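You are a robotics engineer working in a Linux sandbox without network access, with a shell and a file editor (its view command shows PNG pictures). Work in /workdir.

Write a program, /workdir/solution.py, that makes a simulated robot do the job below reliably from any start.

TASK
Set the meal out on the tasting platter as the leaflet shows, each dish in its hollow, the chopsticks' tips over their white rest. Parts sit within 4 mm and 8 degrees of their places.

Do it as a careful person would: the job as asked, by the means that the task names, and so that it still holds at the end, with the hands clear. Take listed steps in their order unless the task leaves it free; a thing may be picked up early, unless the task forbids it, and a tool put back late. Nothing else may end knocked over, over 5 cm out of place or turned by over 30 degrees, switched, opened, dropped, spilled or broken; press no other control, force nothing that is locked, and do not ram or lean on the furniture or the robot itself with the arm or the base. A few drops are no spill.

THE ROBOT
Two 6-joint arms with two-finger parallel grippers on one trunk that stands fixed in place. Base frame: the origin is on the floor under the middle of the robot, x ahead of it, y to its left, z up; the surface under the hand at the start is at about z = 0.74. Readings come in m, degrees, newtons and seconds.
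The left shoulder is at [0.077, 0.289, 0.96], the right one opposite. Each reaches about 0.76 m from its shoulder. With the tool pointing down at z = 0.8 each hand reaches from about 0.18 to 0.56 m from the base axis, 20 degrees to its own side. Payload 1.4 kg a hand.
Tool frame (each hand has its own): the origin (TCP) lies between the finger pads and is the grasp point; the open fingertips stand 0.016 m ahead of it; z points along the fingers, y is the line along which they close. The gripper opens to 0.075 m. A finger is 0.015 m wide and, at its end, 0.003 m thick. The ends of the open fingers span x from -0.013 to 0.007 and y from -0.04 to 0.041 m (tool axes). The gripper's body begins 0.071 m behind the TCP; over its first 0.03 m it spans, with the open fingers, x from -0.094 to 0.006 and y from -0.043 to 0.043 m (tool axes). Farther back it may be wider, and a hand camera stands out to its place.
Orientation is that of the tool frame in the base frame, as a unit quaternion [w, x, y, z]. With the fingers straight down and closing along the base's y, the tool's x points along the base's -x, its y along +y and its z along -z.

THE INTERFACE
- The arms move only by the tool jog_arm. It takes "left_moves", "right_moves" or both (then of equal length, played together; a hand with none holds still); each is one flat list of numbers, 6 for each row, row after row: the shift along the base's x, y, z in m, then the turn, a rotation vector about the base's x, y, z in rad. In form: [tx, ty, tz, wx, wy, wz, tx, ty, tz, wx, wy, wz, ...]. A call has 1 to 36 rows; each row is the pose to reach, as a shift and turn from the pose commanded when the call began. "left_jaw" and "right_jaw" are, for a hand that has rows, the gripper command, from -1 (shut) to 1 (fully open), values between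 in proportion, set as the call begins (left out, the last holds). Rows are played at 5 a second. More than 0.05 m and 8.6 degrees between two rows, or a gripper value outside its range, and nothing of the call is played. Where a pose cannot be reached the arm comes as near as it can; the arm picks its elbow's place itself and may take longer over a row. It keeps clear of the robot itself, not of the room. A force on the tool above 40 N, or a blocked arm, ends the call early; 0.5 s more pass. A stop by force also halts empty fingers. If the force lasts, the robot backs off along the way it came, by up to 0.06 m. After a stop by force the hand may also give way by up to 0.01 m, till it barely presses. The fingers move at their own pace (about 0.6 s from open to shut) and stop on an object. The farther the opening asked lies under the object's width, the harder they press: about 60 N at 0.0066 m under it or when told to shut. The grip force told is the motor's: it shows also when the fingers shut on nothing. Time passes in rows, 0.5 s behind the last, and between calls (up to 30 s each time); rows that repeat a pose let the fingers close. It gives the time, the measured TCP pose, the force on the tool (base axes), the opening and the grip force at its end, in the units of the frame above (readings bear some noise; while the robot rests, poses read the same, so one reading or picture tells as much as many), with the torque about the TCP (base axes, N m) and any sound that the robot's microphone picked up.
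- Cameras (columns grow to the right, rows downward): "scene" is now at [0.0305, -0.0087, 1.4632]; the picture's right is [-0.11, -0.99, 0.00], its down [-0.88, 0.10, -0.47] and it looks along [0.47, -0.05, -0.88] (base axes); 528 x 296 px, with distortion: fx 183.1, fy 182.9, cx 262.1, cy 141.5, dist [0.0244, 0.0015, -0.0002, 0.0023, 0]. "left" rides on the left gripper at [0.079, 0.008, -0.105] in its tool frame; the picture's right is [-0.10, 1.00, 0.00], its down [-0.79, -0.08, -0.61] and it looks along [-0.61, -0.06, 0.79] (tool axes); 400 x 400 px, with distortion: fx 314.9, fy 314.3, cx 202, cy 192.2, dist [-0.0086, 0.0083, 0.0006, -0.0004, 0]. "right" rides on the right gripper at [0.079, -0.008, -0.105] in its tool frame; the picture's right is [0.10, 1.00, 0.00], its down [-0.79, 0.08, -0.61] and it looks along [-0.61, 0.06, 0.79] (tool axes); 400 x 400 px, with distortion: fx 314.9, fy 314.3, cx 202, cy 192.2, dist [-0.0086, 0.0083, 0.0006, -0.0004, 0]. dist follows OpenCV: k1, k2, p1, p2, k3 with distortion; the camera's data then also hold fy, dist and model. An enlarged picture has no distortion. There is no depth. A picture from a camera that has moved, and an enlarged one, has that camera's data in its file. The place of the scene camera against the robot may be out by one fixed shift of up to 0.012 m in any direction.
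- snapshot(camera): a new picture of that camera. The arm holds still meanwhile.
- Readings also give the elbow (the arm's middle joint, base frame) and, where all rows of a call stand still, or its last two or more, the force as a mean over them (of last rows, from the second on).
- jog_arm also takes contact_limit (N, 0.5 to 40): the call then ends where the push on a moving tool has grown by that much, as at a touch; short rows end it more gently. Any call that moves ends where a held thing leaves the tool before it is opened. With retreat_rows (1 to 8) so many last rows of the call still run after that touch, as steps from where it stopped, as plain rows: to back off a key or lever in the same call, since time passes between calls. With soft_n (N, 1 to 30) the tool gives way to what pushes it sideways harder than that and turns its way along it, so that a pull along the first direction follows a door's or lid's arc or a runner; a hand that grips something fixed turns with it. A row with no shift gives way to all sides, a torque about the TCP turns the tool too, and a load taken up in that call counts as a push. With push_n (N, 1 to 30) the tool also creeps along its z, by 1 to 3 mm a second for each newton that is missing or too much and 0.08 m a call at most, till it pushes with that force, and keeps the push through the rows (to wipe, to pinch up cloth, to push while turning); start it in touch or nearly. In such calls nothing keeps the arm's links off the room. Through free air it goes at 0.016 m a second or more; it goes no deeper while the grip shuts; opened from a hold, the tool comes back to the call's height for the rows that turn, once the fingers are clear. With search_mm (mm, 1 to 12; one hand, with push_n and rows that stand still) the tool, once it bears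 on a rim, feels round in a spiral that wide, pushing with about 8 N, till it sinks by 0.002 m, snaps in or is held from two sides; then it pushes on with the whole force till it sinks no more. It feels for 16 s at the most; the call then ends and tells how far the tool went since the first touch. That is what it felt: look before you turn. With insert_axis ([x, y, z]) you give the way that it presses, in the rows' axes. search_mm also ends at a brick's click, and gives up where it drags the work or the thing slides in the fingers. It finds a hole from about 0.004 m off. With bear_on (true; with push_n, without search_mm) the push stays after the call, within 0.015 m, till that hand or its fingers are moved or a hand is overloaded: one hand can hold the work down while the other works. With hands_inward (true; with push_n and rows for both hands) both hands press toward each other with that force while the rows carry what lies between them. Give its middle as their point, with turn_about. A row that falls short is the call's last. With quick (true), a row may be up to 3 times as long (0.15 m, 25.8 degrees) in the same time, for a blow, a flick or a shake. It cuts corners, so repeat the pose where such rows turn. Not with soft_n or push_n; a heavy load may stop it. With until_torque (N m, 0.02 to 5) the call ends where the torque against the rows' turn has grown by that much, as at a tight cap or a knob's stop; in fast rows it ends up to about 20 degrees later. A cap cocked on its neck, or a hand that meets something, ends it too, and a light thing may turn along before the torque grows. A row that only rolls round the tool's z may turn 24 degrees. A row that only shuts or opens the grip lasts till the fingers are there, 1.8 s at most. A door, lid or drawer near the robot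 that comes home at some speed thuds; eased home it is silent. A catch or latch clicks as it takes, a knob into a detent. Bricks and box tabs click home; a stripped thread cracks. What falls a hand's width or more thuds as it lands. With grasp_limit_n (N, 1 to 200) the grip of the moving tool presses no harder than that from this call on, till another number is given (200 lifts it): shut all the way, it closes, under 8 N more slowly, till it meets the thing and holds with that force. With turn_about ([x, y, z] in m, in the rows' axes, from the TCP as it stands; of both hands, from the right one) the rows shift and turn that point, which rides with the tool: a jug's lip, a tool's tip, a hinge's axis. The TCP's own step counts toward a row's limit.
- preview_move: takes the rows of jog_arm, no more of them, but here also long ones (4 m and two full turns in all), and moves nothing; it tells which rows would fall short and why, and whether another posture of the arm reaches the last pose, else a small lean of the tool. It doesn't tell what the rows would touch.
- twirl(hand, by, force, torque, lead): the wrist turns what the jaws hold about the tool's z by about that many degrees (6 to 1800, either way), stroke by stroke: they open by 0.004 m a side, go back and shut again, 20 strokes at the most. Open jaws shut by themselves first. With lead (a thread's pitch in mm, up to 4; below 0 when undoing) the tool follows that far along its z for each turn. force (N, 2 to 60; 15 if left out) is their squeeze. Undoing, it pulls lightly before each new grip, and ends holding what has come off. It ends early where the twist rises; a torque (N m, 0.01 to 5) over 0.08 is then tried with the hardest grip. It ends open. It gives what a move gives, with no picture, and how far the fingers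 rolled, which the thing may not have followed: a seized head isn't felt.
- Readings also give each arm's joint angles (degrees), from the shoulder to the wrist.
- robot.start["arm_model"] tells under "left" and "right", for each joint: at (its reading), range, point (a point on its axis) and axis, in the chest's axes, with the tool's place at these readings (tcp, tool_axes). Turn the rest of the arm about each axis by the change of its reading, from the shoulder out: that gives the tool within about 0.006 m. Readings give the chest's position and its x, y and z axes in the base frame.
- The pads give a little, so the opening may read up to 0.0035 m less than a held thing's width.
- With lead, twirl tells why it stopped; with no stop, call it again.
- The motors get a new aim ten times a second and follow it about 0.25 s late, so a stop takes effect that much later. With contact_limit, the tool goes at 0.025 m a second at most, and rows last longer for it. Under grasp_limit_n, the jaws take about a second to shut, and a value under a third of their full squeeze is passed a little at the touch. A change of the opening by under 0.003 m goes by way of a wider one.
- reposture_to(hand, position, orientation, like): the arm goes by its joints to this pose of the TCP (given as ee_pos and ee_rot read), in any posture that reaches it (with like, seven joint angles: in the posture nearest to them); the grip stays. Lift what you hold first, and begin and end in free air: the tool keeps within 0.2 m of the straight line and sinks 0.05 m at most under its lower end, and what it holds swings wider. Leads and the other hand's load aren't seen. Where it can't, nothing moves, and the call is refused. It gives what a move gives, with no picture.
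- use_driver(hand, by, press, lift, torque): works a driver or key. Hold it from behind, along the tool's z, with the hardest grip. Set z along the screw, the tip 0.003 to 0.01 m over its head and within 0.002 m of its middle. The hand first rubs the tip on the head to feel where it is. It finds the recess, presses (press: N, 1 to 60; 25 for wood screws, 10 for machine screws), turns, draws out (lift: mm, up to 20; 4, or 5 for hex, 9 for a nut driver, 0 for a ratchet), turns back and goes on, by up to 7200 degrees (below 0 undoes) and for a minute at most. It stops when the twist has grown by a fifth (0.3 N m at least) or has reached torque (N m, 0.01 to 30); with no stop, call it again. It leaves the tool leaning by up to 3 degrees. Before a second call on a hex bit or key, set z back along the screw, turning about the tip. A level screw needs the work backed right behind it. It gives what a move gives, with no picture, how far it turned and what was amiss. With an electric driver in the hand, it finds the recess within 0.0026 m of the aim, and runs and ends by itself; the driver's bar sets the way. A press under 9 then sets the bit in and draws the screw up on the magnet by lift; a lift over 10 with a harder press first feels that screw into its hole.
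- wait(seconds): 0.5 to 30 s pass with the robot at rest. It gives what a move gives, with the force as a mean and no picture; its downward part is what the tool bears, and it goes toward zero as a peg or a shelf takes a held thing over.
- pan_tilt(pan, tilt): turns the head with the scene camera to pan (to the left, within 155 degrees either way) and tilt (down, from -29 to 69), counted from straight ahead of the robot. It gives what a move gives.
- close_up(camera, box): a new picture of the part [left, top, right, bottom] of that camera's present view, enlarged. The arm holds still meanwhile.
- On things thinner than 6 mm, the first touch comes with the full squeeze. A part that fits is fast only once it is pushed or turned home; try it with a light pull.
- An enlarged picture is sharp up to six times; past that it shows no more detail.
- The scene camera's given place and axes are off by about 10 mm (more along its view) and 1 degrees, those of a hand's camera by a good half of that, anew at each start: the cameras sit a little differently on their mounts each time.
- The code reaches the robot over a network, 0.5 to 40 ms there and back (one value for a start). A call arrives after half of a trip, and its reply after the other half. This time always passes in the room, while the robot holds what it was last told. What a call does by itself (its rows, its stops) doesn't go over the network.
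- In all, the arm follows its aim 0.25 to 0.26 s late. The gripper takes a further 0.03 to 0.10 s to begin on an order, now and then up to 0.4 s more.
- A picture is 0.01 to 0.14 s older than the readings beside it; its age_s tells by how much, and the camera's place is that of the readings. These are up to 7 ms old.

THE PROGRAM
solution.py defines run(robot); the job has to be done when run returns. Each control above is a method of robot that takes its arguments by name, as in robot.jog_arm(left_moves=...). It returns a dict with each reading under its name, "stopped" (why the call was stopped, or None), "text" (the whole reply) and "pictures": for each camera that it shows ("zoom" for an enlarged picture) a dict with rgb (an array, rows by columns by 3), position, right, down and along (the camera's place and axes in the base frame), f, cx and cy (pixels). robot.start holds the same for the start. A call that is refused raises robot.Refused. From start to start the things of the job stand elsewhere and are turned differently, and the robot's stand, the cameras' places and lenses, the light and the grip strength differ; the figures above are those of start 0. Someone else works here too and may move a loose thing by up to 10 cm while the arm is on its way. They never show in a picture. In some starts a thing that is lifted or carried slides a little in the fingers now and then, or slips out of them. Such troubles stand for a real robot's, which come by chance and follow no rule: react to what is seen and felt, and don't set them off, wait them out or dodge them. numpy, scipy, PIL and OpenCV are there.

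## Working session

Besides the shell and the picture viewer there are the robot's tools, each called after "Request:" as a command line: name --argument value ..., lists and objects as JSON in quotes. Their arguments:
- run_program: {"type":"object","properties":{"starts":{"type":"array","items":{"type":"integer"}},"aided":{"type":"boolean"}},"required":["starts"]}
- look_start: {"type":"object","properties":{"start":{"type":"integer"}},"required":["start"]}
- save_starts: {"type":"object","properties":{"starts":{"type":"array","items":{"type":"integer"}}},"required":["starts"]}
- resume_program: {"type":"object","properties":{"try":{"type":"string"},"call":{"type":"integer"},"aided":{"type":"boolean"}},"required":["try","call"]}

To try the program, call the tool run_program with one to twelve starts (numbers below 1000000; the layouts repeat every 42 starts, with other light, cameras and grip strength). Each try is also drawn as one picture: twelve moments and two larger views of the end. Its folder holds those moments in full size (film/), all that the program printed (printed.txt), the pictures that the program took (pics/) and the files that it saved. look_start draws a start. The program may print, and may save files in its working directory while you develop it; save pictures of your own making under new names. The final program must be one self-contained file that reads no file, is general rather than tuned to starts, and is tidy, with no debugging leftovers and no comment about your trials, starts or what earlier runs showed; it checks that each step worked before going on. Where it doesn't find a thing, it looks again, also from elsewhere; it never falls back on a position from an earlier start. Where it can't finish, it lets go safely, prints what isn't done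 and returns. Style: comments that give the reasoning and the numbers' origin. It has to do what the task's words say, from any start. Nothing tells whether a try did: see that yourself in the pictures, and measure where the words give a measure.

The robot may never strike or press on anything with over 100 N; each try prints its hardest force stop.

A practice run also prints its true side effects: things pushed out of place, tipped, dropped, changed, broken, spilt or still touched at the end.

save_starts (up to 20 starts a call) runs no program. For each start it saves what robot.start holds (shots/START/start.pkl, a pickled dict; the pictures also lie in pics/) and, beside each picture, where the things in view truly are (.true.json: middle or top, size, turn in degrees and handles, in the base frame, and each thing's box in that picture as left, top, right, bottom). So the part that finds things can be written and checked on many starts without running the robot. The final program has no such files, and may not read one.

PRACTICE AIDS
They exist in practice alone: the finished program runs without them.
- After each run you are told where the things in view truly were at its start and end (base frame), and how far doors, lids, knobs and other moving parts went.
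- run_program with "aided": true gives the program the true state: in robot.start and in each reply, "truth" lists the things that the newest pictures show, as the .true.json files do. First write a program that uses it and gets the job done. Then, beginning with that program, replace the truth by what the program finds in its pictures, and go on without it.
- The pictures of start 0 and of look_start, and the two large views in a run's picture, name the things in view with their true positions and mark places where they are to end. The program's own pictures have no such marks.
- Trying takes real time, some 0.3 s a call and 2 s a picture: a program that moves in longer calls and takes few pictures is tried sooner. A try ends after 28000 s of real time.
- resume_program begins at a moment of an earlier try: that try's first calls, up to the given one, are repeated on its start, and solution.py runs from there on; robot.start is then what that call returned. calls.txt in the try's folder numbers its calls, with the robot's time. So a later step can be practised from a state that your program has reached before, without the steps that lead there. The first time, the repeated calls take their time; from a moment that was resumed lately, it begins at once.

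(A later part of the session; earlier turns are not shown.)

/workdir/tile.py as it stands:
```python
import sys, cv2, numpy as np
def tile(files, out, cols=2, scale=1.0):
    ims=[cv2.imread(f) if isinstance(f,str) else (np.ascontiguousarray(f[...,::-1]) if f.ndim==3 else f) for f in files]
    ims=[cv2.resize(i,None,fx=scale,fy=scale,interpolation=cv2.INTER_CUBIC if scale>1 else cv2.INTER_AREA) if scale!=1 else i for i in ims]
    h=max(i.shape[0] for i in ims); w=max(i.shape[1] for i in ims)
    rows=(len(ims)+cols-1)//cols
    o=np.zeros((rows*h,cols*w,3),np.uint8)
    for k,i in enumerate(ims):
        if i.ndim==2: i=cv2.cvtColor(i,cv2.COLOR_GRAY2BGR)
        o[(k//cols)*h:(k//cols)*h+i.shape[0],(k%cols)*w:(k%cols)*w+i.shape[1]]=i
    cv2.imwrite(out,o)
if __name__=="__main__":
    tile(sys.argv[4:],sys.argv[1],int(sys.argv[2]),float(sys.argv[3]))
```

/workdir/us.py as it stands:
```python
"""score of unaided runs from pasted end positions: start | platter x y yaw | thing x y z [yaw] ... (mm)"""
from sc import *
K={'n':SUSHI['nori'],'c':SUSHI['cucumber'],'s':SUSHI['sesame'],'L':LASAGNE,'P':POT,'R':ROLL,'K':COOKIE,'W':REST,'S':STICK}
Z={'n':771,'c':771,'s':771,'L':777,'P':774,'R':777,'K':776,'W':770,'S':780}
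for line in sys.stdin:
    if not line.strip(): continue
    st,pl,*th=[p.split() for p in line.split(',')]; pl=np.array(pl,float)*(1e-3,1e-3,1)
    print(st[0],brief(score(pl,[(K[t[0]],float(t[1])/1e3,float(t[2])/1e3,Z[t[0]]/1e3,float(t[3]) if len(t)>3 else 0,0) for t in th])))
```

Request:
run_program --starts '[170,171,172,173,174,175,176,177,178,179,180,202]'

```text
start 170: the program ran to its end; ended at 1050 s after 632 calls; force stops 0; side effects: none; picture: runs/053_start170/film.png
truly, at the start (base frame, m): tasting platter middle [0.555, -0.003, 0.76], turned -90.0 degrees; nori sushi piece middle [0.578, 0.252, 0.752], turned 102.0 degrees; cucumber sushi piece middle [0.351, 0.428, 0.752], turned -158.0 degrees; sesame sushi piece middle [0.482, 0.239, 0.756], turned -83.0 degrees; sesame sushi piece middle [0.417, 0.243, 0.756], turned -93.0 degrees; nori sushi piece middle [0.703, 0.325, 0.752], turned -53.0 degrees; cucumber sushi piece middle [0.375, 0.344, 0.756], turned 96.0 degrees; lasagne square middle [0.478, -0.357, 0.762], turned -89.0 degrees; peanut sauce pot middle [0.568, -0.467, 0.756], turned 26.0 degrees; mint summer roll middle [0.507, -0.248, 0.762], turned 159.0 degrees; small cookie sandwich middle [0.387, -0.373, 0.757], turned 25.0 degrees; chopstick rest middle [0.346, -0.179, 0.751], turned 115.0 degrees; red chopstick middle [0.316, 0.055, 0.761], turned -85.0 degrees; red chopstick middle [0.339, 0.057, 0.761], turned -85.0 degrees; chopstick holder middle [0.329, 0.041, 0.751], turned -85.0 degrees; sushi tray middle [0.417, 0.288, 0.745], turned -95.0 degrees
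truly, at the end (base frame, m): tasting platter middle [0.555, -0.003, 0.76], turned -90.0 degrees; nori sushi piece middle [0.532, 0.132, 0.771], turned 87.0 degrees; cucumber sushi piece middle [0.533, 0.078, 0.771], turned 36.0 degrees; sesame sushi piece middle [0.531, 0.024, 0.771], turned -69.0 degrees; sesame sushi piece middle [0.532, -0.029, 0.771], turned -94.0 degrees; nori sushi piece middle [0.533, -0.085, 0.771], turned -129.0 degrees; cucumber sushi piece middle [0.535, -0.138, 0.771], turned -25.0 degrees; lasagne square middle [0.62, 0.123, 0.777], turned 89.0 degrees; peanut sauce pot middle [0.621, 0.046, 0.774], turned 71.0 degrees; mint summer roll middle [0.622, -0.039, 0.777], turned 90.0 degrees; small cookie sandwich middle [0.622, -0.135, 0.776], turned 85.0 degrees; chopstick rest middle [0.468, 0.037, 0.77], turned 90.0 degrees; red chopstick middle [0.481, -0.002, 0.78], turned -91.0 degrees; red chopstick middle [0.456, -0.001, 0.78], turned -90.0 degrees; sushi tray middle [0.417, 0.288, 0.745], turned -95.0 degrees
Looking again: the cookie is not where it was
Looking again: the fingers do not get down beside the nori sushi
The meal is set out.

start 171: the program ran to its end; ended at 871 s after 535 calls; force stops 0; side effects: none; picture: runs/053_start171/film.png
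truly, at the start (base frame, m): tasting platter middle [0.489, -0.007, 0.76], turned -93.0 degrees; nori sushi piece middle [0.447, 0.479, 0.752], turned -106.0 degrees; cucumber sushi piece middle [0.292, 0.432, 0.752], turned 8.0 degrees; sesame sushi piece middle [0.538, 0.439, 0.752], turned -179.0 degrees; sesame sushi piece middle [0.366, 0.31, 0.756], turned -27.0 degrees; nori sushi piece middle [0.613, 0.292, 0.752], turned 6.0 degrees; lasagne square middle [0.359, -0.449, 0.758], turned 99.0 degrees; peanut sauce pot middle [0.471, -0.488, 0.756], turned 150.0 degrees; mint summer roll middle [0.603, -0.267, 0.759], turned 131.0 degrees; small cookie sandwich middle [0.474, -0.343, 0.761], turned 177.0 degrees; chopstick rest middle [0.32, -0.103, 0.751], turned -27.0 degrees; red chopstick middle [0.292, 0.077, 0.761], turned -94.0 degrees; red chopstick middle [0.316, 0.076, 0.761], turned -94.0 degrees; sushi tray middle [0.435, 0.297, 0.745], turned -88.0 degrees; chopstick holder middle [0.303, 0.062, 0.751], turned -94.0 degrees; takeaway tray middle [0.448, -0.323, 0.745], turned -91.0 degrees
truly, at the end (base frame, m): tasting platter middle [0.489, -0.007, 0.76], turned -93.0 degrees; nori sushi piece middle [0.474, 0.128, 0.771], turned -154.0 degrees; cucumber sushi piece middle [0.471, 0.076, 0.771], turned -85.0 degrees; sesame sushi piece middle [0.466, -0.032, 0.771], turned 163.0 degrees; sesame sushi piece middle [0.468, 0.022, 0.771], turned -60.0 degrees; nori sushi piece middle [0.464, -0.087, 0.771], turned -42.0 degrees; cucumber sushi piece middle [0.461, -0.141, 0.771], turned -131.0 degrees; lasagne square middle [0.562, 0.115, 0.777], turned -94.0 degrees; peanut sauce pot middle [0.559, 0.039, 0.774], turned -153.0 degrees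; mint summer roll middle [0.555, -0.045, 0.777], turned -94.0 degrees; small cookie sandwich middle [0.548, -0.142, 0.776], turned -52.0 degrees; chopstick rest middle [0.406, 0.039, 0.77], turned 87.0 degrees; red chopstick middle [0.416, -0.003, 0.78], turned -94.0 degrees; red chopstick middle [0.391, 0.0, 0.78], turned -93.0 degrees; sushi tray middle [0.435, 0.297, 0.745], turned -88.0 degrees; takeaway tray middle [0.448, -0.322, 0.745], turned -91.0 degrees
Looking again: the right arm was stopped: stopped in row 14 (right hand): the held thing left the tool; the commanded pose is now the measured one
The meal is set out.

start 172: the program ran to its end; ended at 766 s after 525 calls; force stops 0; side effects: none; picture: runs/053_start172/film.png
truly, at the start (base frame, m): tasting platter middle [0.518, -0.097, 0.76], turned -90.0 degrees; nori sushi piece middle [0.709, 0.258, 0.752], turned -175.0 degrees; cucumber sushi piece middle [0.436, 0.152, 0.756], turned -53.0 degrees; sesame sushi piece middle [0.615, 0.357, 0.752], turned -137.0 degrees; sesame sushi piece middle [0.529, 0.234, 0.756], turned -130.0 degrees; nori sushi piece middle [0.719, 0.099, 0.752], turned 47.0 degrees; cucumber sushi piece middle [0.309, 0.16, 0.752], turned -111.0 degrees; lasagne square middle [0.365, -0.369, 0.758], turned 128.0 degrees; peanut sauce pot middle [0.408, -0.554, 0.756], turned 177.0 degrees; mint summer roll middle [0.521, -0.357, 0.762], turned 81.0 degrees; small cookie sandwich middle [0.61, -0.592, 0.757], turned -149.0 degrees; chopstick rest middle [0.334, -0.513, 0.751], turned 4.0 degrees; red chopstick middle [0.304, -0.155, 0.761], turned -76.0 degrees; red chopstick middle [0.328, -0.149, 0.761], turned -76.0 degrees; takeaway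 tray middle [0.521, -0.407, 0.745], turned -87.0 degrees; sushi tray middle [0.5, 0.21, 0.745], turned -90.0 degrees
truly, at the end (base frame, m): tasting platter middle [0.518, -0.097, 0.76], turned -90.0 degrees; nori sushi piece middle [0.497, 0.037, 0.771], turned 155.0 degrees; cucumber sushi piece middle [0.495, -0.231, 0.771], turned -128.0 degrees; sesame sushi piece middle [0.497, -0.069, 0.771], turned 177.0 degrees; sesame sushi piece middle [0.497, -0.124, 0.771], turned -161.0 degrees; nori sushi piece middle [0.494, -0.178, 0.771], turned 34.0 degrees; cucumber sushi piece middle [0.497, -0.014, 0.771], turned -125.0 degrees; lasagne square middle [0.584, 0.027, 0.777], turned 88.0 degrees; peanut sauce pot middle [0.585, -0.048, 0.774], turned -112.0 degrees; mint summer roll middle [0.583, -0.133, 0.777], turned 90.0 degrees; small cookie sandwich middle [0.584, -0.229, 0.776], turned -120.0 degrees; chopstick rest middle [0.432, -0.057, 0.77], turned 90.0 degrees; red chopstick middle [0.421, -0.098, 0.78], turned -91.0 degrees; red chopstick middle [0.444, -0.095, 0.78], turned -91.0 degrees
The meal is set out.

start 173: the program ran to its end; ended at 808 s after 497 calls; force stops 0; side effects: none; picture: runs/053_start173/film.png
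truly, at the start (base frame, m): tasting platter middle [0.501, 0.004, 0.76], turned -91.0 degrees; nori sushi piece middle [0.638, 0.314, 0.752], turned 56.0 degrees; cucumber sushi piece middle [0.44, 0.43, 0.752], turned 73.0 degrees; sesame sushi piece middle [0.599, 0.234, 0.752], turned 20.0 degrees; sesame sushi piece middle [0.367, 0.41, 0.752], turned 177.0 degrees; nori sushi piece middle [0.501, 0.273, 0.756], turned -68.0 degrees; cucumber sushi piece middle [0.294, 0.226, 0.752], turned 81.0 degrees; lasagne square middle [0.271, -0.4, 0.758], turned 60.0 degrees; peanut sauce pot middle [0.531, -0.349, 0.76], turned -166.0 degrees; mint summer roll middle [0.685, -0.265, 0.758], turned -125.0 degrees; small cookie sandwich middle [0.262, -0.23, 0.757], turned -16.0 degrees; chopstick rest middle [0.257, -0.09, 0.751], turned 160.0 degrees; red chopstick middle [0.277, 0.062, 0.761], turned -69.0 degrees; red chopstick middle [0.299, 0.07, 0.761], turned -69.0 degrees; chopstick holder middle [0.294, 0.052, 0.751], turned -69.0 degrees; sushi tray middle [0.45, 0.31, 0.745], turned -90.0 degrees
truly, at the end (base frame, m): tasting platter middle [0.501, 0.004, 0.76], turned -91.0 degrees; nori sushi piece middle [0.477, -0.076, 0.771], turned 10.0 degrees; cucumber sushi piece middle [0.477, -0.132, 0.771], turned -19.0 degrees; sesame sushi piece middle [0.479, -0.023, 0.771], turned -25.0 degrees; sesame sushi piece middle [0.48, 0.032, 0.771], turned 40.0 degrees; nori sushi piece middle [0.481, 0.14, 0.771], turned -84.0 degrees; cucumber sushi piece middle [0.48, 0.085, 0.771], turned 35.0 degrees; lasagne square middle [0.568, 0.128, 0.777], turned 178.0 degrees; peanut sauce pot middle [0.568, 0.052, 0.774], turned -123.0 degrees; mint summer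 roll middle [0.566, -0.034, 0.777], turned -91.0 degrees; small cookie sandwich middle [0.564, -0.13, 0.776], turned -63.0 degrees; chopstick rest middle [0.416, 0.045, 0.77], turned 89.0 degrees; red chopstick middle [0.427, 0.007, 0.78], turned -92.0 degrees; red chopstick middle [0.403, 0.006, 0.78], turned -92.0 degrees; sushi tray middle [0.45, 0.31, 0.745], turned -90.0 degrees; takeaway tray middle [0.45, -0.325, 0.745], turned -90.0 degrees
Looking again: the sesame sushi is not where it was
The meal is set out.

start 174: the program ran to its end; ended at 704 s after 460 calls; force stops 0; side effects: none; picture: runs/053_start174/film.png
truly, at the start (base frame, m): tasting platter middle [0.429, -0.051, 0.76], turned -93.0 degrees; nori sushi piece middle [0.227, 0.191, 0.752], turned -120.0 degrees; cucumber sushi piece middle [0.271, 0.387, 0.752], turned 137.0 degrees; sesame sushi piece middle [0.456, 0.388, 0.752], turned -85.0 degrees; sesame sushi piece middle [0.379, 0.19, 0.756], turned -5.0 degrees; nori sushi piece middle [0.625, 0.323, 0.752], turned 177.0 degrees; cucumber sushi piece middle [0.456, 0.248, 0.756], turned 17.0 degrees; lasagne square middle [0.553, -0.416, 0.758], turned 34.0 degrees; peanut sauce pot middle [0.433, -0.444, 0.76], turned 73.0 degrees; mint summer roll middle [0.421, -0.335, 0.762], turned 72.0 degrees; small cookie sandwich middle [0.65, -0.291, 0.757], turned 165.0 degrees; chopstick rest middle [0.216, -0.441, 0.751], turned 168.0 degrees; red chopstick middle [0.23, 0.042, 0.761], turned -96.0 degrees; red chopstick middle [0.254, 0.04, 0.761], turned -96.0 degrees; chopstick holder middle [0.24, 0.026, 0.751], turned -96.0 degrees; sushi tray middle [0.407, 0.24, 0.745], turned -92.0 degrees
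truly, at the end (base frame, m): tasting platter middle [0.429, -0.051, 0.76], turned -93.0 degrees; nori sushi piece middle [0.413, 0.085, 0.771], turned -180.0 degrees; cucumber sushi piece middle [0.399, -0.185, 0.771], turned -15.0 degrees; sesame sushi piece middle [0.409, -0.023, 0.771], turned 167.0 degrees; sesame sushi piece middle [0.405, -0.076, 0.771], turned 23.0 degrees; nori sushi piece middle [0.403, -0.131, 0.771], turned 129.0 degrees; cucumber sushi piece middle [0.412, 0.032, 0.771], turned -15.0 degrees; lasagne square middle [0.499, 0.07, 0.777], turned -3.0 degrees; peanut sauce pot middle [0.497, -0.006, 0.774], turned 174.0 degrees; mint summer roll middle [0.494, -0.089, 0.777], turned 88.0 degrees; small cookie sandwich middle [0.489, -0.186, 0.776], turned -179.0 degrees; chopstick rest middle [0.345, -0.006, 0.77], turned -93.0 degrees; red chopstick middle [0.33, -0.047, 0.78], turned -93.0 degrees; red chopstick middle [0.355, -0.046, 0.78], turned -93.0 degrees; sushi tray middle [0.407, 0.24, 0.745], turned -92.0 degrees; takeaway tray middle [0.396, -0.374, 0.745], turned -91.0 degrees
The meal is set out.

start 175: the program ran to its end; ended at 750 s after 509 calls; force stops 0; side effects: none; picture: runs/053_start175/film.png
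truly, at the start (base frame, m): tasting platter middle [0.512, -0.106, 0.76], turned -90.0 degrees; nori sushi piece middle [0.459, 0.174, 0.756], turned 130.0 degrees; cucumber sushi piece middle [0.427, 0.343, 0.752], turned 68.0 degrees; sesame sushi piece middle [0.498, 0.372, 0.752], turned 37.0 degrees; sesame sushi piece middle [0.328, 0.152, 0.752], turned -111.0 degrees; nori sushi piece middle [0.339, 0.303, 0.752], turned 131.0 degrees; cucumber sushi piece middle [0.744, 0.231, 0.752], turned -87.0 degrees; lasagne square middle [0.354, -0.474, 0.762], turned -97.0 degrees; mint summer roll middle [0.487, -0.406, 0.762], turned -10.0 degrees; small cookie sandwich middle [0.387, -0.399, 0.761], turned -8.0 degrees; chopstick rest middle [0.331, -0.244, 0.751], turned -113.0 degrees; red chopstick middle [0.299, -0.071, 0.761], turned -85.0 degrees; red chopstick middle [0.322, -0.069, 0.761], turned -85.0 degrees; chopstick holder middle [0.312, -0.085, 0.751], turned -85.0 degrees; sushi tray middle [0.5, 0.21, 0.745], turned -90.0 degrees; takeaway tray middle [0.433, -0.442, 0.745], turned -100.0 degrees
truly, at the end (base frame, m): tasting platter middle [0.512, -0.106, 0.76], turned -90.0 degrees; nori sushi piece middle [0.492, -0.187, 0.771], turned 100.0 degrees; cucumber sushi piece middle [0.491, -0.025, 0.771], turned 27.0 degrees; sesame sushi piece middle [0.491, -0.134, 0.771], turned -23.0 degrees; sesame sushi piece middle [0.489, -0.078, 0.771], turned -140.0 degrees; nori sushi piece middle [0.489, 0.028, 0.771], turned 102.0 degrees; cucumber sushi piece middle [0.49, -0.243, 0.771], turned -146.0 degrees; lasagne square middle [0.578, 0.021, 0.777], turned -89.0 degrees; peanut sauce pot middle [0.577, -0.059, 0.774], turned -35.0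 degrees; mint summer roll middle [0.58, -0.144, 0.777], turned -89.0 degrees; small cookie sandwich middle [0.58, -0.239, 0.776], turned 7.0 degrees; chopstick rest middle [0.425, -0.067, 0.77], turned -90.0 degrees; red chopstick middle [0.438, -0.107, 0.78], turned -89.0 degrees; red chopstick middle [0.414, -0.106, 0.78], turned -90.0 degrees; takeaway tray middle [0.433, -0.442, 0.745], turned -100.0 degrees; sushi tray middle [0.5, 0.21, 0.745], turned -90.0 degrees
The meal is set out.

start 176: the program ran to its end; ended at 639 s after 441 calls; force stops 0; side effects: none; picture: runs/053_start176/film.png
truly, at the start (base frame, m): tasting platter middle [0.425, -0.011, 0.76], turned -85.0 degrees; nori sushi piece middle [0.436, 0.44, 0.752], turned -92.0 degrees; cucumber sushi piece middle [0.359, 0.435, 0.752], turned -107.0 degrees; sesame sushi piece middle [0.435, 0.259, 0.756], turned -173.0 degrees; sesame sushi piece middle [0.226, 0.297, 0.752], turned -175.0 degrees; nori sushi piece middle [0.565, 0.284, 0.752], turned 27.0 degrees; cucumber sushi piece middle [0.244, 0.408, 0.752], turned 109.0 degrees; lasagne square middle [0.376, -0.346, 0.762], turned 167.0 degrees; peanut sauce pot middle [0.322, -0.466, 0.756], turned -108.0 degrees; mint summer roll middle [0.476, -0.285, 0.762], turned -9.0 degrees; small cookie sandwich middle [0.503, -0.368, 0.761], turned 79.0 degrees; chopstick rest middle [0.226, -0.372, 0.751], turned -150.0 degrees; red chopstick middle [0.199, 0.12, 0.761], turned -79.0 degrees; red chopstick middle [0.222, 0.124, 0.761], turned -79.0 degrees; takeaway tray middle [0.435, -0.323, 0.745], turned -90.0 degrees; chopstick holder middle [0.214, 0.107, 0.751], turned -79.0 degrees
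truly, at the end (base frame, m): tasting platter middle [0.425, -0.011, 0.76], turned -85.0 degrees; nori sushi piece middle [0.391, 0.122, 0.771], turned -147.0 degrees; cucumber sushi piece middle [0.394, 0.068, 0.771], turned -162.0 degrees; sesame sushi piece middle [0.399, 0.014, 0.771], turned -138.0 degrees; sesame sushi piece middle [0.406, -0.04, 0.771], turned 116.0 degrees; nori sushi piece middle [0.412, -0.094, 0.771], turned -8.0 degrees; cucumber sushi piece middle [0.418, -0.148, 0.771], turned -41.0 degrees; lasagne square middle [0.48, 0.121, 0.777], turned -175.0 degrees; peanut sauce pot middle [0.488, 0.044, 0.774], turned -25.0 degrees; mint summer roll middle [0.495, -0.039, 0.777], turned 96.0 degrees; small cookie sandwich middle [0.503, -0.137, 0.776], turned 69.0 degrees; chopstick rest middle [0.335, 0.021, 0.77], turned -85.0 degrees; red chopstick middle [0.328, -0.019, 0.78], turned -85.0 degrees; red chopstick middle [0.352, -0.016, 0.78], turned -85.0 degrees; sushi tray middle [0.399, 0.308, 0.745], turned -90.0 degrees; chopstick holder middle [0.213, 0.107, 0.751], turned -78.0 degrees
The meal is set out.

start 177: the program ran to its end; ended at 1009 s after 627 calls; force stops 0; side effects: none; picture: runs/053_start177/film.png
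truly, at the start (base frame, m): tasting platter middle [0.519, -0.077, 0.76], turned 90.0 degrees; nori sushi piece middle [0.411, 0.185, 0.756], turned 156.0 degrees; cucumber sushi piece middle [0.65, 0.195, 0.752], turned -86.0 degrees; sesame sushi piece middle [0.342, 0.201, 0.752], turned 151.0 degrees; sesame sushi piece middle [0.542, 0.398, 0.752], turned 35.0 degrees; nori sushi piece middle [0.444, 0.291, 0.756], turned 120.0 degrees; cucumber sushi piece middle [0.66, 0.258, 0.752], turned 160.0 degrees; lasagne square middle [0.565, -0.351, 0.762], turned 81.0 degrees; peanut sauce pot middle [0.325, -0.368, 0.756], turned 91.0 degrees; chopstick rest middle [0.305, -0.205, 0.751], turned -35.0 degrees; red chopstick middle [0.296, -0.045, 0.761], turned -84.0 degrees; red chopstick middle [0.319, -0.042, 0.761], turned -84.0 degrees; chopstick holder middle [0.309, -0.058, 0.751], turned -84.0 degrees; sushi tray middle [0.476, 0.243, 0.745], turned -89.0 degrees
truly, at the end (base frame, m): tasting platter middle [0.519, -0.077, 0.76], turned 90.0 degrees; nori sushi piece middle [0.542, -0.211, 0.771], turned 95.0 degrees; cucumber sushi piece middle [0.541, 0.057, 0.771], turned -101.0 degrees; sesame sushi piece middle [0.54, -0.104, 0.771], turned 137.0 degrees; sesame sushi piece middle [0.542, -0.051, 0.771], turned -25.0 degrees; nori sushi piece middle [0.54, 0.005, 0.771], turned 150.0 degrees; cucumber sushi piece middle [0.541, -0.157, 0.771], turned 128.0 degrees; lasagne square middle [0.453, -0.202, 0.777], turned 89.0 degrees; peanut sauce pot middle [0.453, -0.124, 0.774], turned 136.0 degrees; mint summer roll middle [0.453, -0.04, 0.777], turned -90.0 degrees; small cookie sandwich middle [0.454, 0.058, 0.776], turned -45.0 degrees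; chopstick rest middle [0.604, -0.117, 0.77], turned -90.0 degrees; red chopstick middle [0.617, -0.078, 0.78], turned 90.0 degrees; red chopstick middle [0.593, -0.079, 0.78], turned 91.0 degrees; sushi tray middle [0.476, 0.242, 0.745], turned -89.0 degrees
Looking again: the white rest cannot be put down as it is held
Looking again: the white rest is not where it was
The meal is set out.

start 178: the program ran to its end; ended at 1039 s after 667 calls; force stops 0; side effects: none; picture: runs/053_start178/film.png
truly, at the start (base frame, m): tasting platter middle [0.447, -0.06, 0.76], turned -88.0 degrees; nori sushi piece middle [0.491, 0.263, 0.756], turned -96.0 degrees; cucumber sushi piece middle [0.556, 0.244, 0.752], turned -64.0 degrees; sesame sushi piece middle [0.226, 0.265, 0.752], turned 173.0 degrees; sesame sushi piece middle [0.394, 0.298, 0.756], turned -107.0 degrees; nori sushi piece middle [0.523, 0.378, 0.752], turned 146.0 degrees; cucumber sushi piece middle [0.418, 0.402, 0.752], turned -117.0 degrees; lasagne square middle [0.429, -0.407, 0.762], turned -2.0 degrees; peanut sauce pot middle [0.429, -0.315, 0.76], turned 159.0 degrees; mint summer roll middle [0.505, -0.549, 0.758], turned -125.0 degrees; small cookie sandwich middle [0.577, -0.369, 0.757], turned -125.0 degrees; chopstick rest middle [0.272, -0.052, 0.751], turned 122.0 degrees; red chopstick middle [0.223, 0.097, 0.761], turned -98.0 degrees; red chopstick middle [0.247, 0.094, 0.761], turned -98.0 degrees; chopstick holder middle [0.233, 0.081, 0.751], turned -98.0 degrees; sushi tray middle [0.4, 0.26, 0.745], turned -90.0 degrees
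truly, at the end (base frame, m): tasting platter middle [0.447, -0.06, 0.76], turned -88.0 degrees; nori sushi piece middle [0.421, 0.075, 0.771], turned -125.0 degrees; cucumber sushi piece middle [0.43, -0.195, 0.771], turned 179.0 degrees; sesame sushi piece middle [0.425, -0.088, 0.771], turned 141.0 degrees; sesame sushi piece middle [0.424, -0.032, 0.771], turned -151.0 degrees; nori sushi piece middle [0.428, -0.14, 0.771], turned 16.0 degrees; cucumber sushi piece middle [0.422, 0.02, 0.771], turned 130.0 degrees; lasagne square middle [0.509, 0.066, 0.777], turned 0.0 degrees; peanut sauce pot middle [0.512, -0.009, 0.774], turned -109.0 degrees; mint summer roll middle [0.513, -0.093, 0.777], turned -88.0 degrees; small cookie sandwich middle [0.518, -0.19, 0.776], turned -19.0 degrees; chopstick rest middle [0.36, -0.023, 0.77], turned 91.0 degrees; red chopstick middle [0.349, -0.062, 0.78], turned -89.0 degrees; red chopstick middle [0.374, -0.061, 0.78], turned -89.0 degrees; sushi tray middle [0.4, 0.26, 0.745], turned -90.0 degrees; takeaway tray middle [0.4, -0.375, 0.745], turned -90.0 degrees
Looking again: the nori sushi cannot be put down as it is held
Looking again: the left arm was stopped: stopped in row 6 (left hand): the held thing left the tool; the commanded pose is now the measured one
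Looking again: the sesame sushi cannot be put down as it is held
The meal is set out.

start 179: the program ran to its end; ended at 737 s after 478 calls; force stops 0; side effects: none; picture: runs/053_start179/film.png
truly, at the start (base frame, m): tasting platter middle [0.476, 0.066, 0.76], turned -90.0 degrees; nori sushi piece middle [0.677, 0.316, 0.752], turned -156.0 degrees; cucumber sushi piece middle [0.444, 0.517, 0.752], turned -121.0 degrees; sesame sushi piece middle [0.541, 0.503, 0.752], turned 83.0 degrees; sesame sushi piece middle [0.309, 0.243, 0.752], turned -122.0 degrees; cucumber sushi piece middle [0.528, 0.382, 0.756], turned -28.0 degrees; lasagne square middle [0.439, -0.414, 0.758], turned -175.0 degrees; mint summer roll middle [0.477, -0.212, 0.762], turned 33.0 degrees; small cookie sandwich middle [0.366, -0.283, 0.761], turned -153.0 degrees; chopstick rest middle [0.255, -0.21, 0.751], turned -35.0 degrees; red chopstick middle [0.276, 0.026, 0.761], turned -90.0 degrees; red chopstick middle [0.3, 0.026, 0.761], turned -90.0 degrees; chopstick holder middle [0.288, 0.011, 0.751], turned -90.0 degrees; sushi tray middle [0.45, 0.36, 0.745], turned -90.0 degrees; takeaway tray middle [0.446, -0.271, 0.745], turned -90.0 degrees
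truly, at the end (base frame, m): tasting platter middle [0.476, 0.066, 0.76], turned -90.0 degrees; nori sushi piece middle [0.455, 0.201, 0.771], turned -171.0 degrees; cucumber sushi piece middle [0.454, 0.146, 0.771], turned 164.0 degrees; sesame sushi piece middle [0.453, 0.04, 0.771], turned -7.0 degrees; sesame sushi piece middle [0.453, 0.094, 0.771], turned -152.0 degrees; nori sushi piece middle [0.453, -0.014, 0.771], turned -156.0 degrees; cucumber sushi piece middle [0.454, -0.069, 0.771], turned -88.0 degrees; lasagne square middle [0.541, 0.191, 0.777], turned 89.0 degrees; peanut sauce pot middle [0.542, 0.115, 0.774], turned -98.0 degrees; mint summer roll middle [0.542, 0.03, 0.777], turned 90.0 degrees; small cookie sandwich middle [0.543, -0.067, 0.776], turned -123.0 degrees; chopstick rest middle [0.389, 0.106, 0.77], turned 90.0 degrees; red chopstick middle [0.402, 0.067, 0.78], turned -90.0 degrees; red chopstick middle [0.378, 0.067, 0.78], turned -91.0 degrees; sushi tray middle [0.45, 0.36, 0.745], turned -90.0 degrees
Looking again: the nori sushi is not where it was
The meal is set out.

start 180: the program ran to its end; ended at 871 s after 560 calls; force stops 0; side effects: none; picture: runs/053_start180/film.png
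truly, at the start (base frame, m): tasting platter middle [0.489, 0.117, 0.76], turned -90.0 degrees; nori sushi piece middle [0.426, 0.449, 0.756], turned 135.0 degrees; sesame sushi piece middle [0.484, 0.354, 0.756], turned -150.0 degrees; sesame sushi piece middle [0.609, 0.376, 0.752], turned -160.0 degrees; cucumber sushi piece middle [0.297, 0.377, 0.752], turned 25.0 degrees; lasagne square middle [0.442, -0.235, 0.762], turned -91.0 degrees; peanut sauce pot middle [0.465, -0.141, 0.76], turned -146.0 degrees; mint summer roll middle [0.577, -0.157, 0.762], turned -91.0 degrees; small cookie sandwich middle [0.279, -0.18, 0.757], turned -69.0 degrees; chopstick rest middle [0.239, 0.017, 0.751], turned 7.0 degrees; red chopstick middle [0.31, 0.075, 0.761], turned -91.0 degrees; red chopstick middle [0.334, 0.074, 0.761], turned -91.0 degrees; chopstick holder middle [0.322, 0.059, 0.751], turned -91.0 degrees; sushi tray middle [0.45, 0.41, 0.745], turned -90.0 degrees; takeaway tray middle [0.5, -0.192, 0.745], turned -94.0 degrees
truly, at the end (base frame, m): tasting platter middle [0.489, 0.117, 0.76], turned -90.0 degrees; nori sushi piece middle [0.468, 0.036, 0.771], turned 120.0 degrees; cucumber sushi piece middle [0.468, -0.019, 0.771], turned 9.0 degrees; sesame sushi piece middle [0.467, 0.144, 0.771], turned 76.0 degrees; sesame sushi piece middle [0.467, 0.09, 0.771], turned 139.0 degrees; nori sushi piece middle [0.467, 0.252, 0.771], turned -119.0 degrees; cucumber sushi piece middle [0.467, 0.197, 0.771], turned -34.0 degrees; lasagne square middle [0.555, 0.241, 0.777], turned -1.0 degrees; peanut sauce pot middle [0.557, 0.165, 0.774], turned -115.0 degrees; mint summer roll middle [0.555, 0.081, 0.777], turned -89.0 degrees; small cookie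 sandwich middle [0.556, -0.017, 0.776], turned -25.0 degrees; chopstick rest middle [0.404, 0.158, 0.77], turned -90.0 degrees; red chopstick middle [0.416, 0.116, 0.78], turned -90.0 degrees; red chopstick middle [0.393, 0.117, 0.78], turned -90.0 degrees; sushi tray middle [0.45, 0.41, 0.745], turned -90.0 degrees
The meal is set out.

start 202: the program ran to its end; ended at 804 s after 550 calls; force stops 0; side effects: none; picture: runs/053_start202/film.png
truly, at the start (base frame, m): tasting platter middle [0.52, -0.092, 0.76], turned -94.0 degrees; nori sushi piece middle [0.533, 0.177, 0.756], turned -42.0 degrees; cucumber sushi piece middle [0.695, 0.196, 0.752], turned -61.0 degrees; sesame sushi piece middle [0.629, 0.356, 0.752], turned -3.0 degrees; sesame sushi piece middle [0.53, 0.267, 0.756], turned 144.0 degrees; nori sushi piece middle [0.327, 0.216, 0.752], turned 45.0 degrees; cucumber sushi piece middle [0.458, 0.246, 0.756], turned 74.0 degrees; lasagne square middle [0.458, -0.48, 0.762], turned 15.0 degrees; peanut sauce pot middle [0.636, -0.584, 0.756], turned 104.0 degrees; mint summer roll middle [0.57, -0.447, 0.762], turned -61.0 degrees; small cookie sandwich middle [0.33, -0.436, 0.757], turned 162.0 degrees; chopstick rest middle [0.351, -0.268, 0.751], turned 10.0 degrees; red chopstick middle [0.309, -0.022, 0.761], turned -104.0 degrees; red chopstick middle [0.333, -0.028, 0.761], turned -104.0 degrees; takeaway tray middle [0.5, -0.425, 0.745], turned -90.0 degrees; sushi tray middle [0.5, 0.21, 0.745], turned -90.0 degrees
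truly, at the end (base frame, m): tasting platter middle [0.52, -0.092, 0.76], turned -94.0 degrees; nori sushi piece middle [0.493, -0.172, 0.771], turned -74.0 degrees; cucumber sushi piece middle [0.488, -0.226, 0.771], turned -125.0 degrees; sesame sushi piece middle [0.5, -0.064, 0.771], turned -66.0 degrees; sesame sushi piece middle [0.496, -0.117, 0.771], turned 155.0 degrees; nori sushi piece middle [0.505, 0.044, 0.771], turned 131.0 degrees; cucumber sushi piece middle [0.505, -0.01, 0.771], turned 26.0 degrees; lasagne square middle [0.595, 0.029, 0.777], turned 86.0 degrees; peanut sauce pot middle [0.591, -0.048, 0.774], turned 161.0 degrees; mint summer roll middle [0.582, -0.133, 0.777], turned 88.0 degrees; small cookie sandwich middle [0.577, -0.229, 0.776], turned 138.0 degrees; chopstick rest middle [0.436, -0.047, 0.77], turned 87.0 degrees; red chopstick middle [0.447, -0.086, 0.78], turned -94.0 degrees; red chopstick middle [0.423, -0.084, 0.78], turned -94.0 degrees; takeaway tray middle [0.5, -0.425, 0.745], turned -90.0 degrees
Looking again: the right arm was stopped: stopped in row 6 (right hand): the held thing left the tool; the commanded pose is now the measured one
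The meal is set out.
```

```bash
cd /workdir && python3 us.py <<'E'
170,555 -3 -90,n 532 132,c 533 78,s 531 24,s 532 -29,n 533 -85,c 535 -138,L 620 123 89,P 621 46,R 622 -39 90,K 622 -135,W 468 37 90,S 481 -2 -91,S 456 -1 -90
171,489 -7 -93,n 474 128,c 471 76,s 466 -32,s 468 22,n 464 -87,c 461 -141,L 562 115 -94,P 559 39,R 555 -45 -94,K 548 -142,W 406 39 87,S 416 -3 -94,S 391 0 -93
172,518 -97 -90,n 497 37,c 495 -231,s 497 -69,s 497 -124,n 494 -178,c 497 -14,L 584 27 88,P 585 -48,R 583 -133 90,K 584 -229,W 432 -57 90,S 421 -98 -91,S 444 -95 -91
173,501 4 -91,n 477 -76,c 477 -132,s 479 -23,s 480 32,n 481 140,c 480 85,L 568 128 178,P 568 52,R 566 -34 -91,K 564 -130,W 416 45 89,S 427 7 -92,S 403 6 -92
174,429 -51 -93,n 413 85,c 399 -185,s 409 -23,s 405 -76,n 403 -131,c 412 32,L 499 70 -3,P 497 -6,R 494 -89 88,K 489 -186,W 345 -6 -93,S 330 -47 -93,S 355 -46 -93
175,512 -106 -90,n 492 -187,c 491 -25,s 491 -134,s 489 -78,n 489 28,c 490 -243,L 578 21 -89,P 577 -59,R 580 -144 -89,K 580 -239,W 425 -67 -90,S 438 -107 -89,S 414 -106 -90
176,425 -11 -85,n 391 122,c 394 68,s 399 14,s 406 -40,n 412 -94,c 418 -148,L 480 121 -175,P 488 44,R 495 -39 96,K 503 -137,W 335 21 -85,S 328 -19 -85,S 352 -16 -85
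177,519 -77 90,n 542 -211,c 541 57,s 540 -104,s 542 -51,n 540 5,c 541 -157,L 453 -202 89,P 453 -124,R 453 -40 -90,K 454 58,W 604 -117 -90,S 617 -78 90,S 593 -79 91
178,447 -60 -88,n 421 75,c 430 -195,s 425 -88,s 424 -32,n 428 -140,c 422 20,L 509 66 0,P 512 -9,R 513 -93 -88,K 518 -190,W 360 -23 91,S 349 -62 -89,S 374 -61 -89
179,476 66 -90,n 455 201,c 454 146,s 453 40,s 453 94,n 453 -14,c 454 -69,L 541 191 89,P 542 115,R 542 30 90,K 543 -67,W 389 106 90,S 402 67 -90,S 378 67 -91
180,489 117 -90,n 468 36,c 468 -19,s 467 144,s 467 90,n 467 252,c 467 197,L 555 241 -1,P 557 165,R 555 81 -89,K 556 -17,W 404 158 -90,S 416 116 -90,S 393 117 -90
202,520 -92 -94,n 493 -172,c 488 -226,s 500 -64,s 496 -117,n 505 44,c 505 -10,L 595 29 86,P 591 -48,R 582 -133 88,K 577 -229,W 436 -47 87,S 447 -86 -94,S 423 -84 -94
E
python3 tile.py my/t1.png 4 0.6 $(for d in runs/053*; do ls $d/pics/*zoom*.png | tail -7 | head -1; done); ls runs/053_start178; head -5 runs/053_start178/calls.txt | cut -c1-200
```

```text
170 OK   chops 2.9 sesam 2.2 sesam 1.8 turn 1 tilt 0
171 OK   sauce 2.4 summe 2.4 chops 2.2 turn 1 tilt 0
172 OK   cucum 2.3 nori  2.0 sauce 1.8 turn 2 tilt 0
173 OK   cucum 2.0 chops 1.8 sauce 1.5 turn 1 tilt 0
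174 OK   cucum 2.2 lasag 1.8 chops 1.7 turn 1 tilt 0
175 OK   summe 2.9 cucum 2.7 lasag 2.3 turn 1 tilt 0
176 OK   sauce 2.2 lasag 2.2 cucum 2.1 turn 1 tilt 0
177 OK   cooki 2.1 nori  1.9 chops 1.8 turn 1 tilt 0
178 OK   sesam 1.9 summe 1.5 nori  1.4 turn 2 tilt 0
179 OK   sesam 1.8 sesam 1.7 nori  1.6 turn 1 tilt 0
180 OK   sauce 2.1 cucum 1.6 cooki 1.6 turn 1 tilt 0
202 OK   nori  2.6 sauce 2.1 cucum 1.8 turn 2 tilt 0
calls.txt
film
film.png
pics
printed.txt
solution.py
1 3.1 s jog_arm
2 7.1 s jog_arm
3 8.2 s pan_tilt
4 8.2 s snapshot
5 8.9 s reposture_to
```

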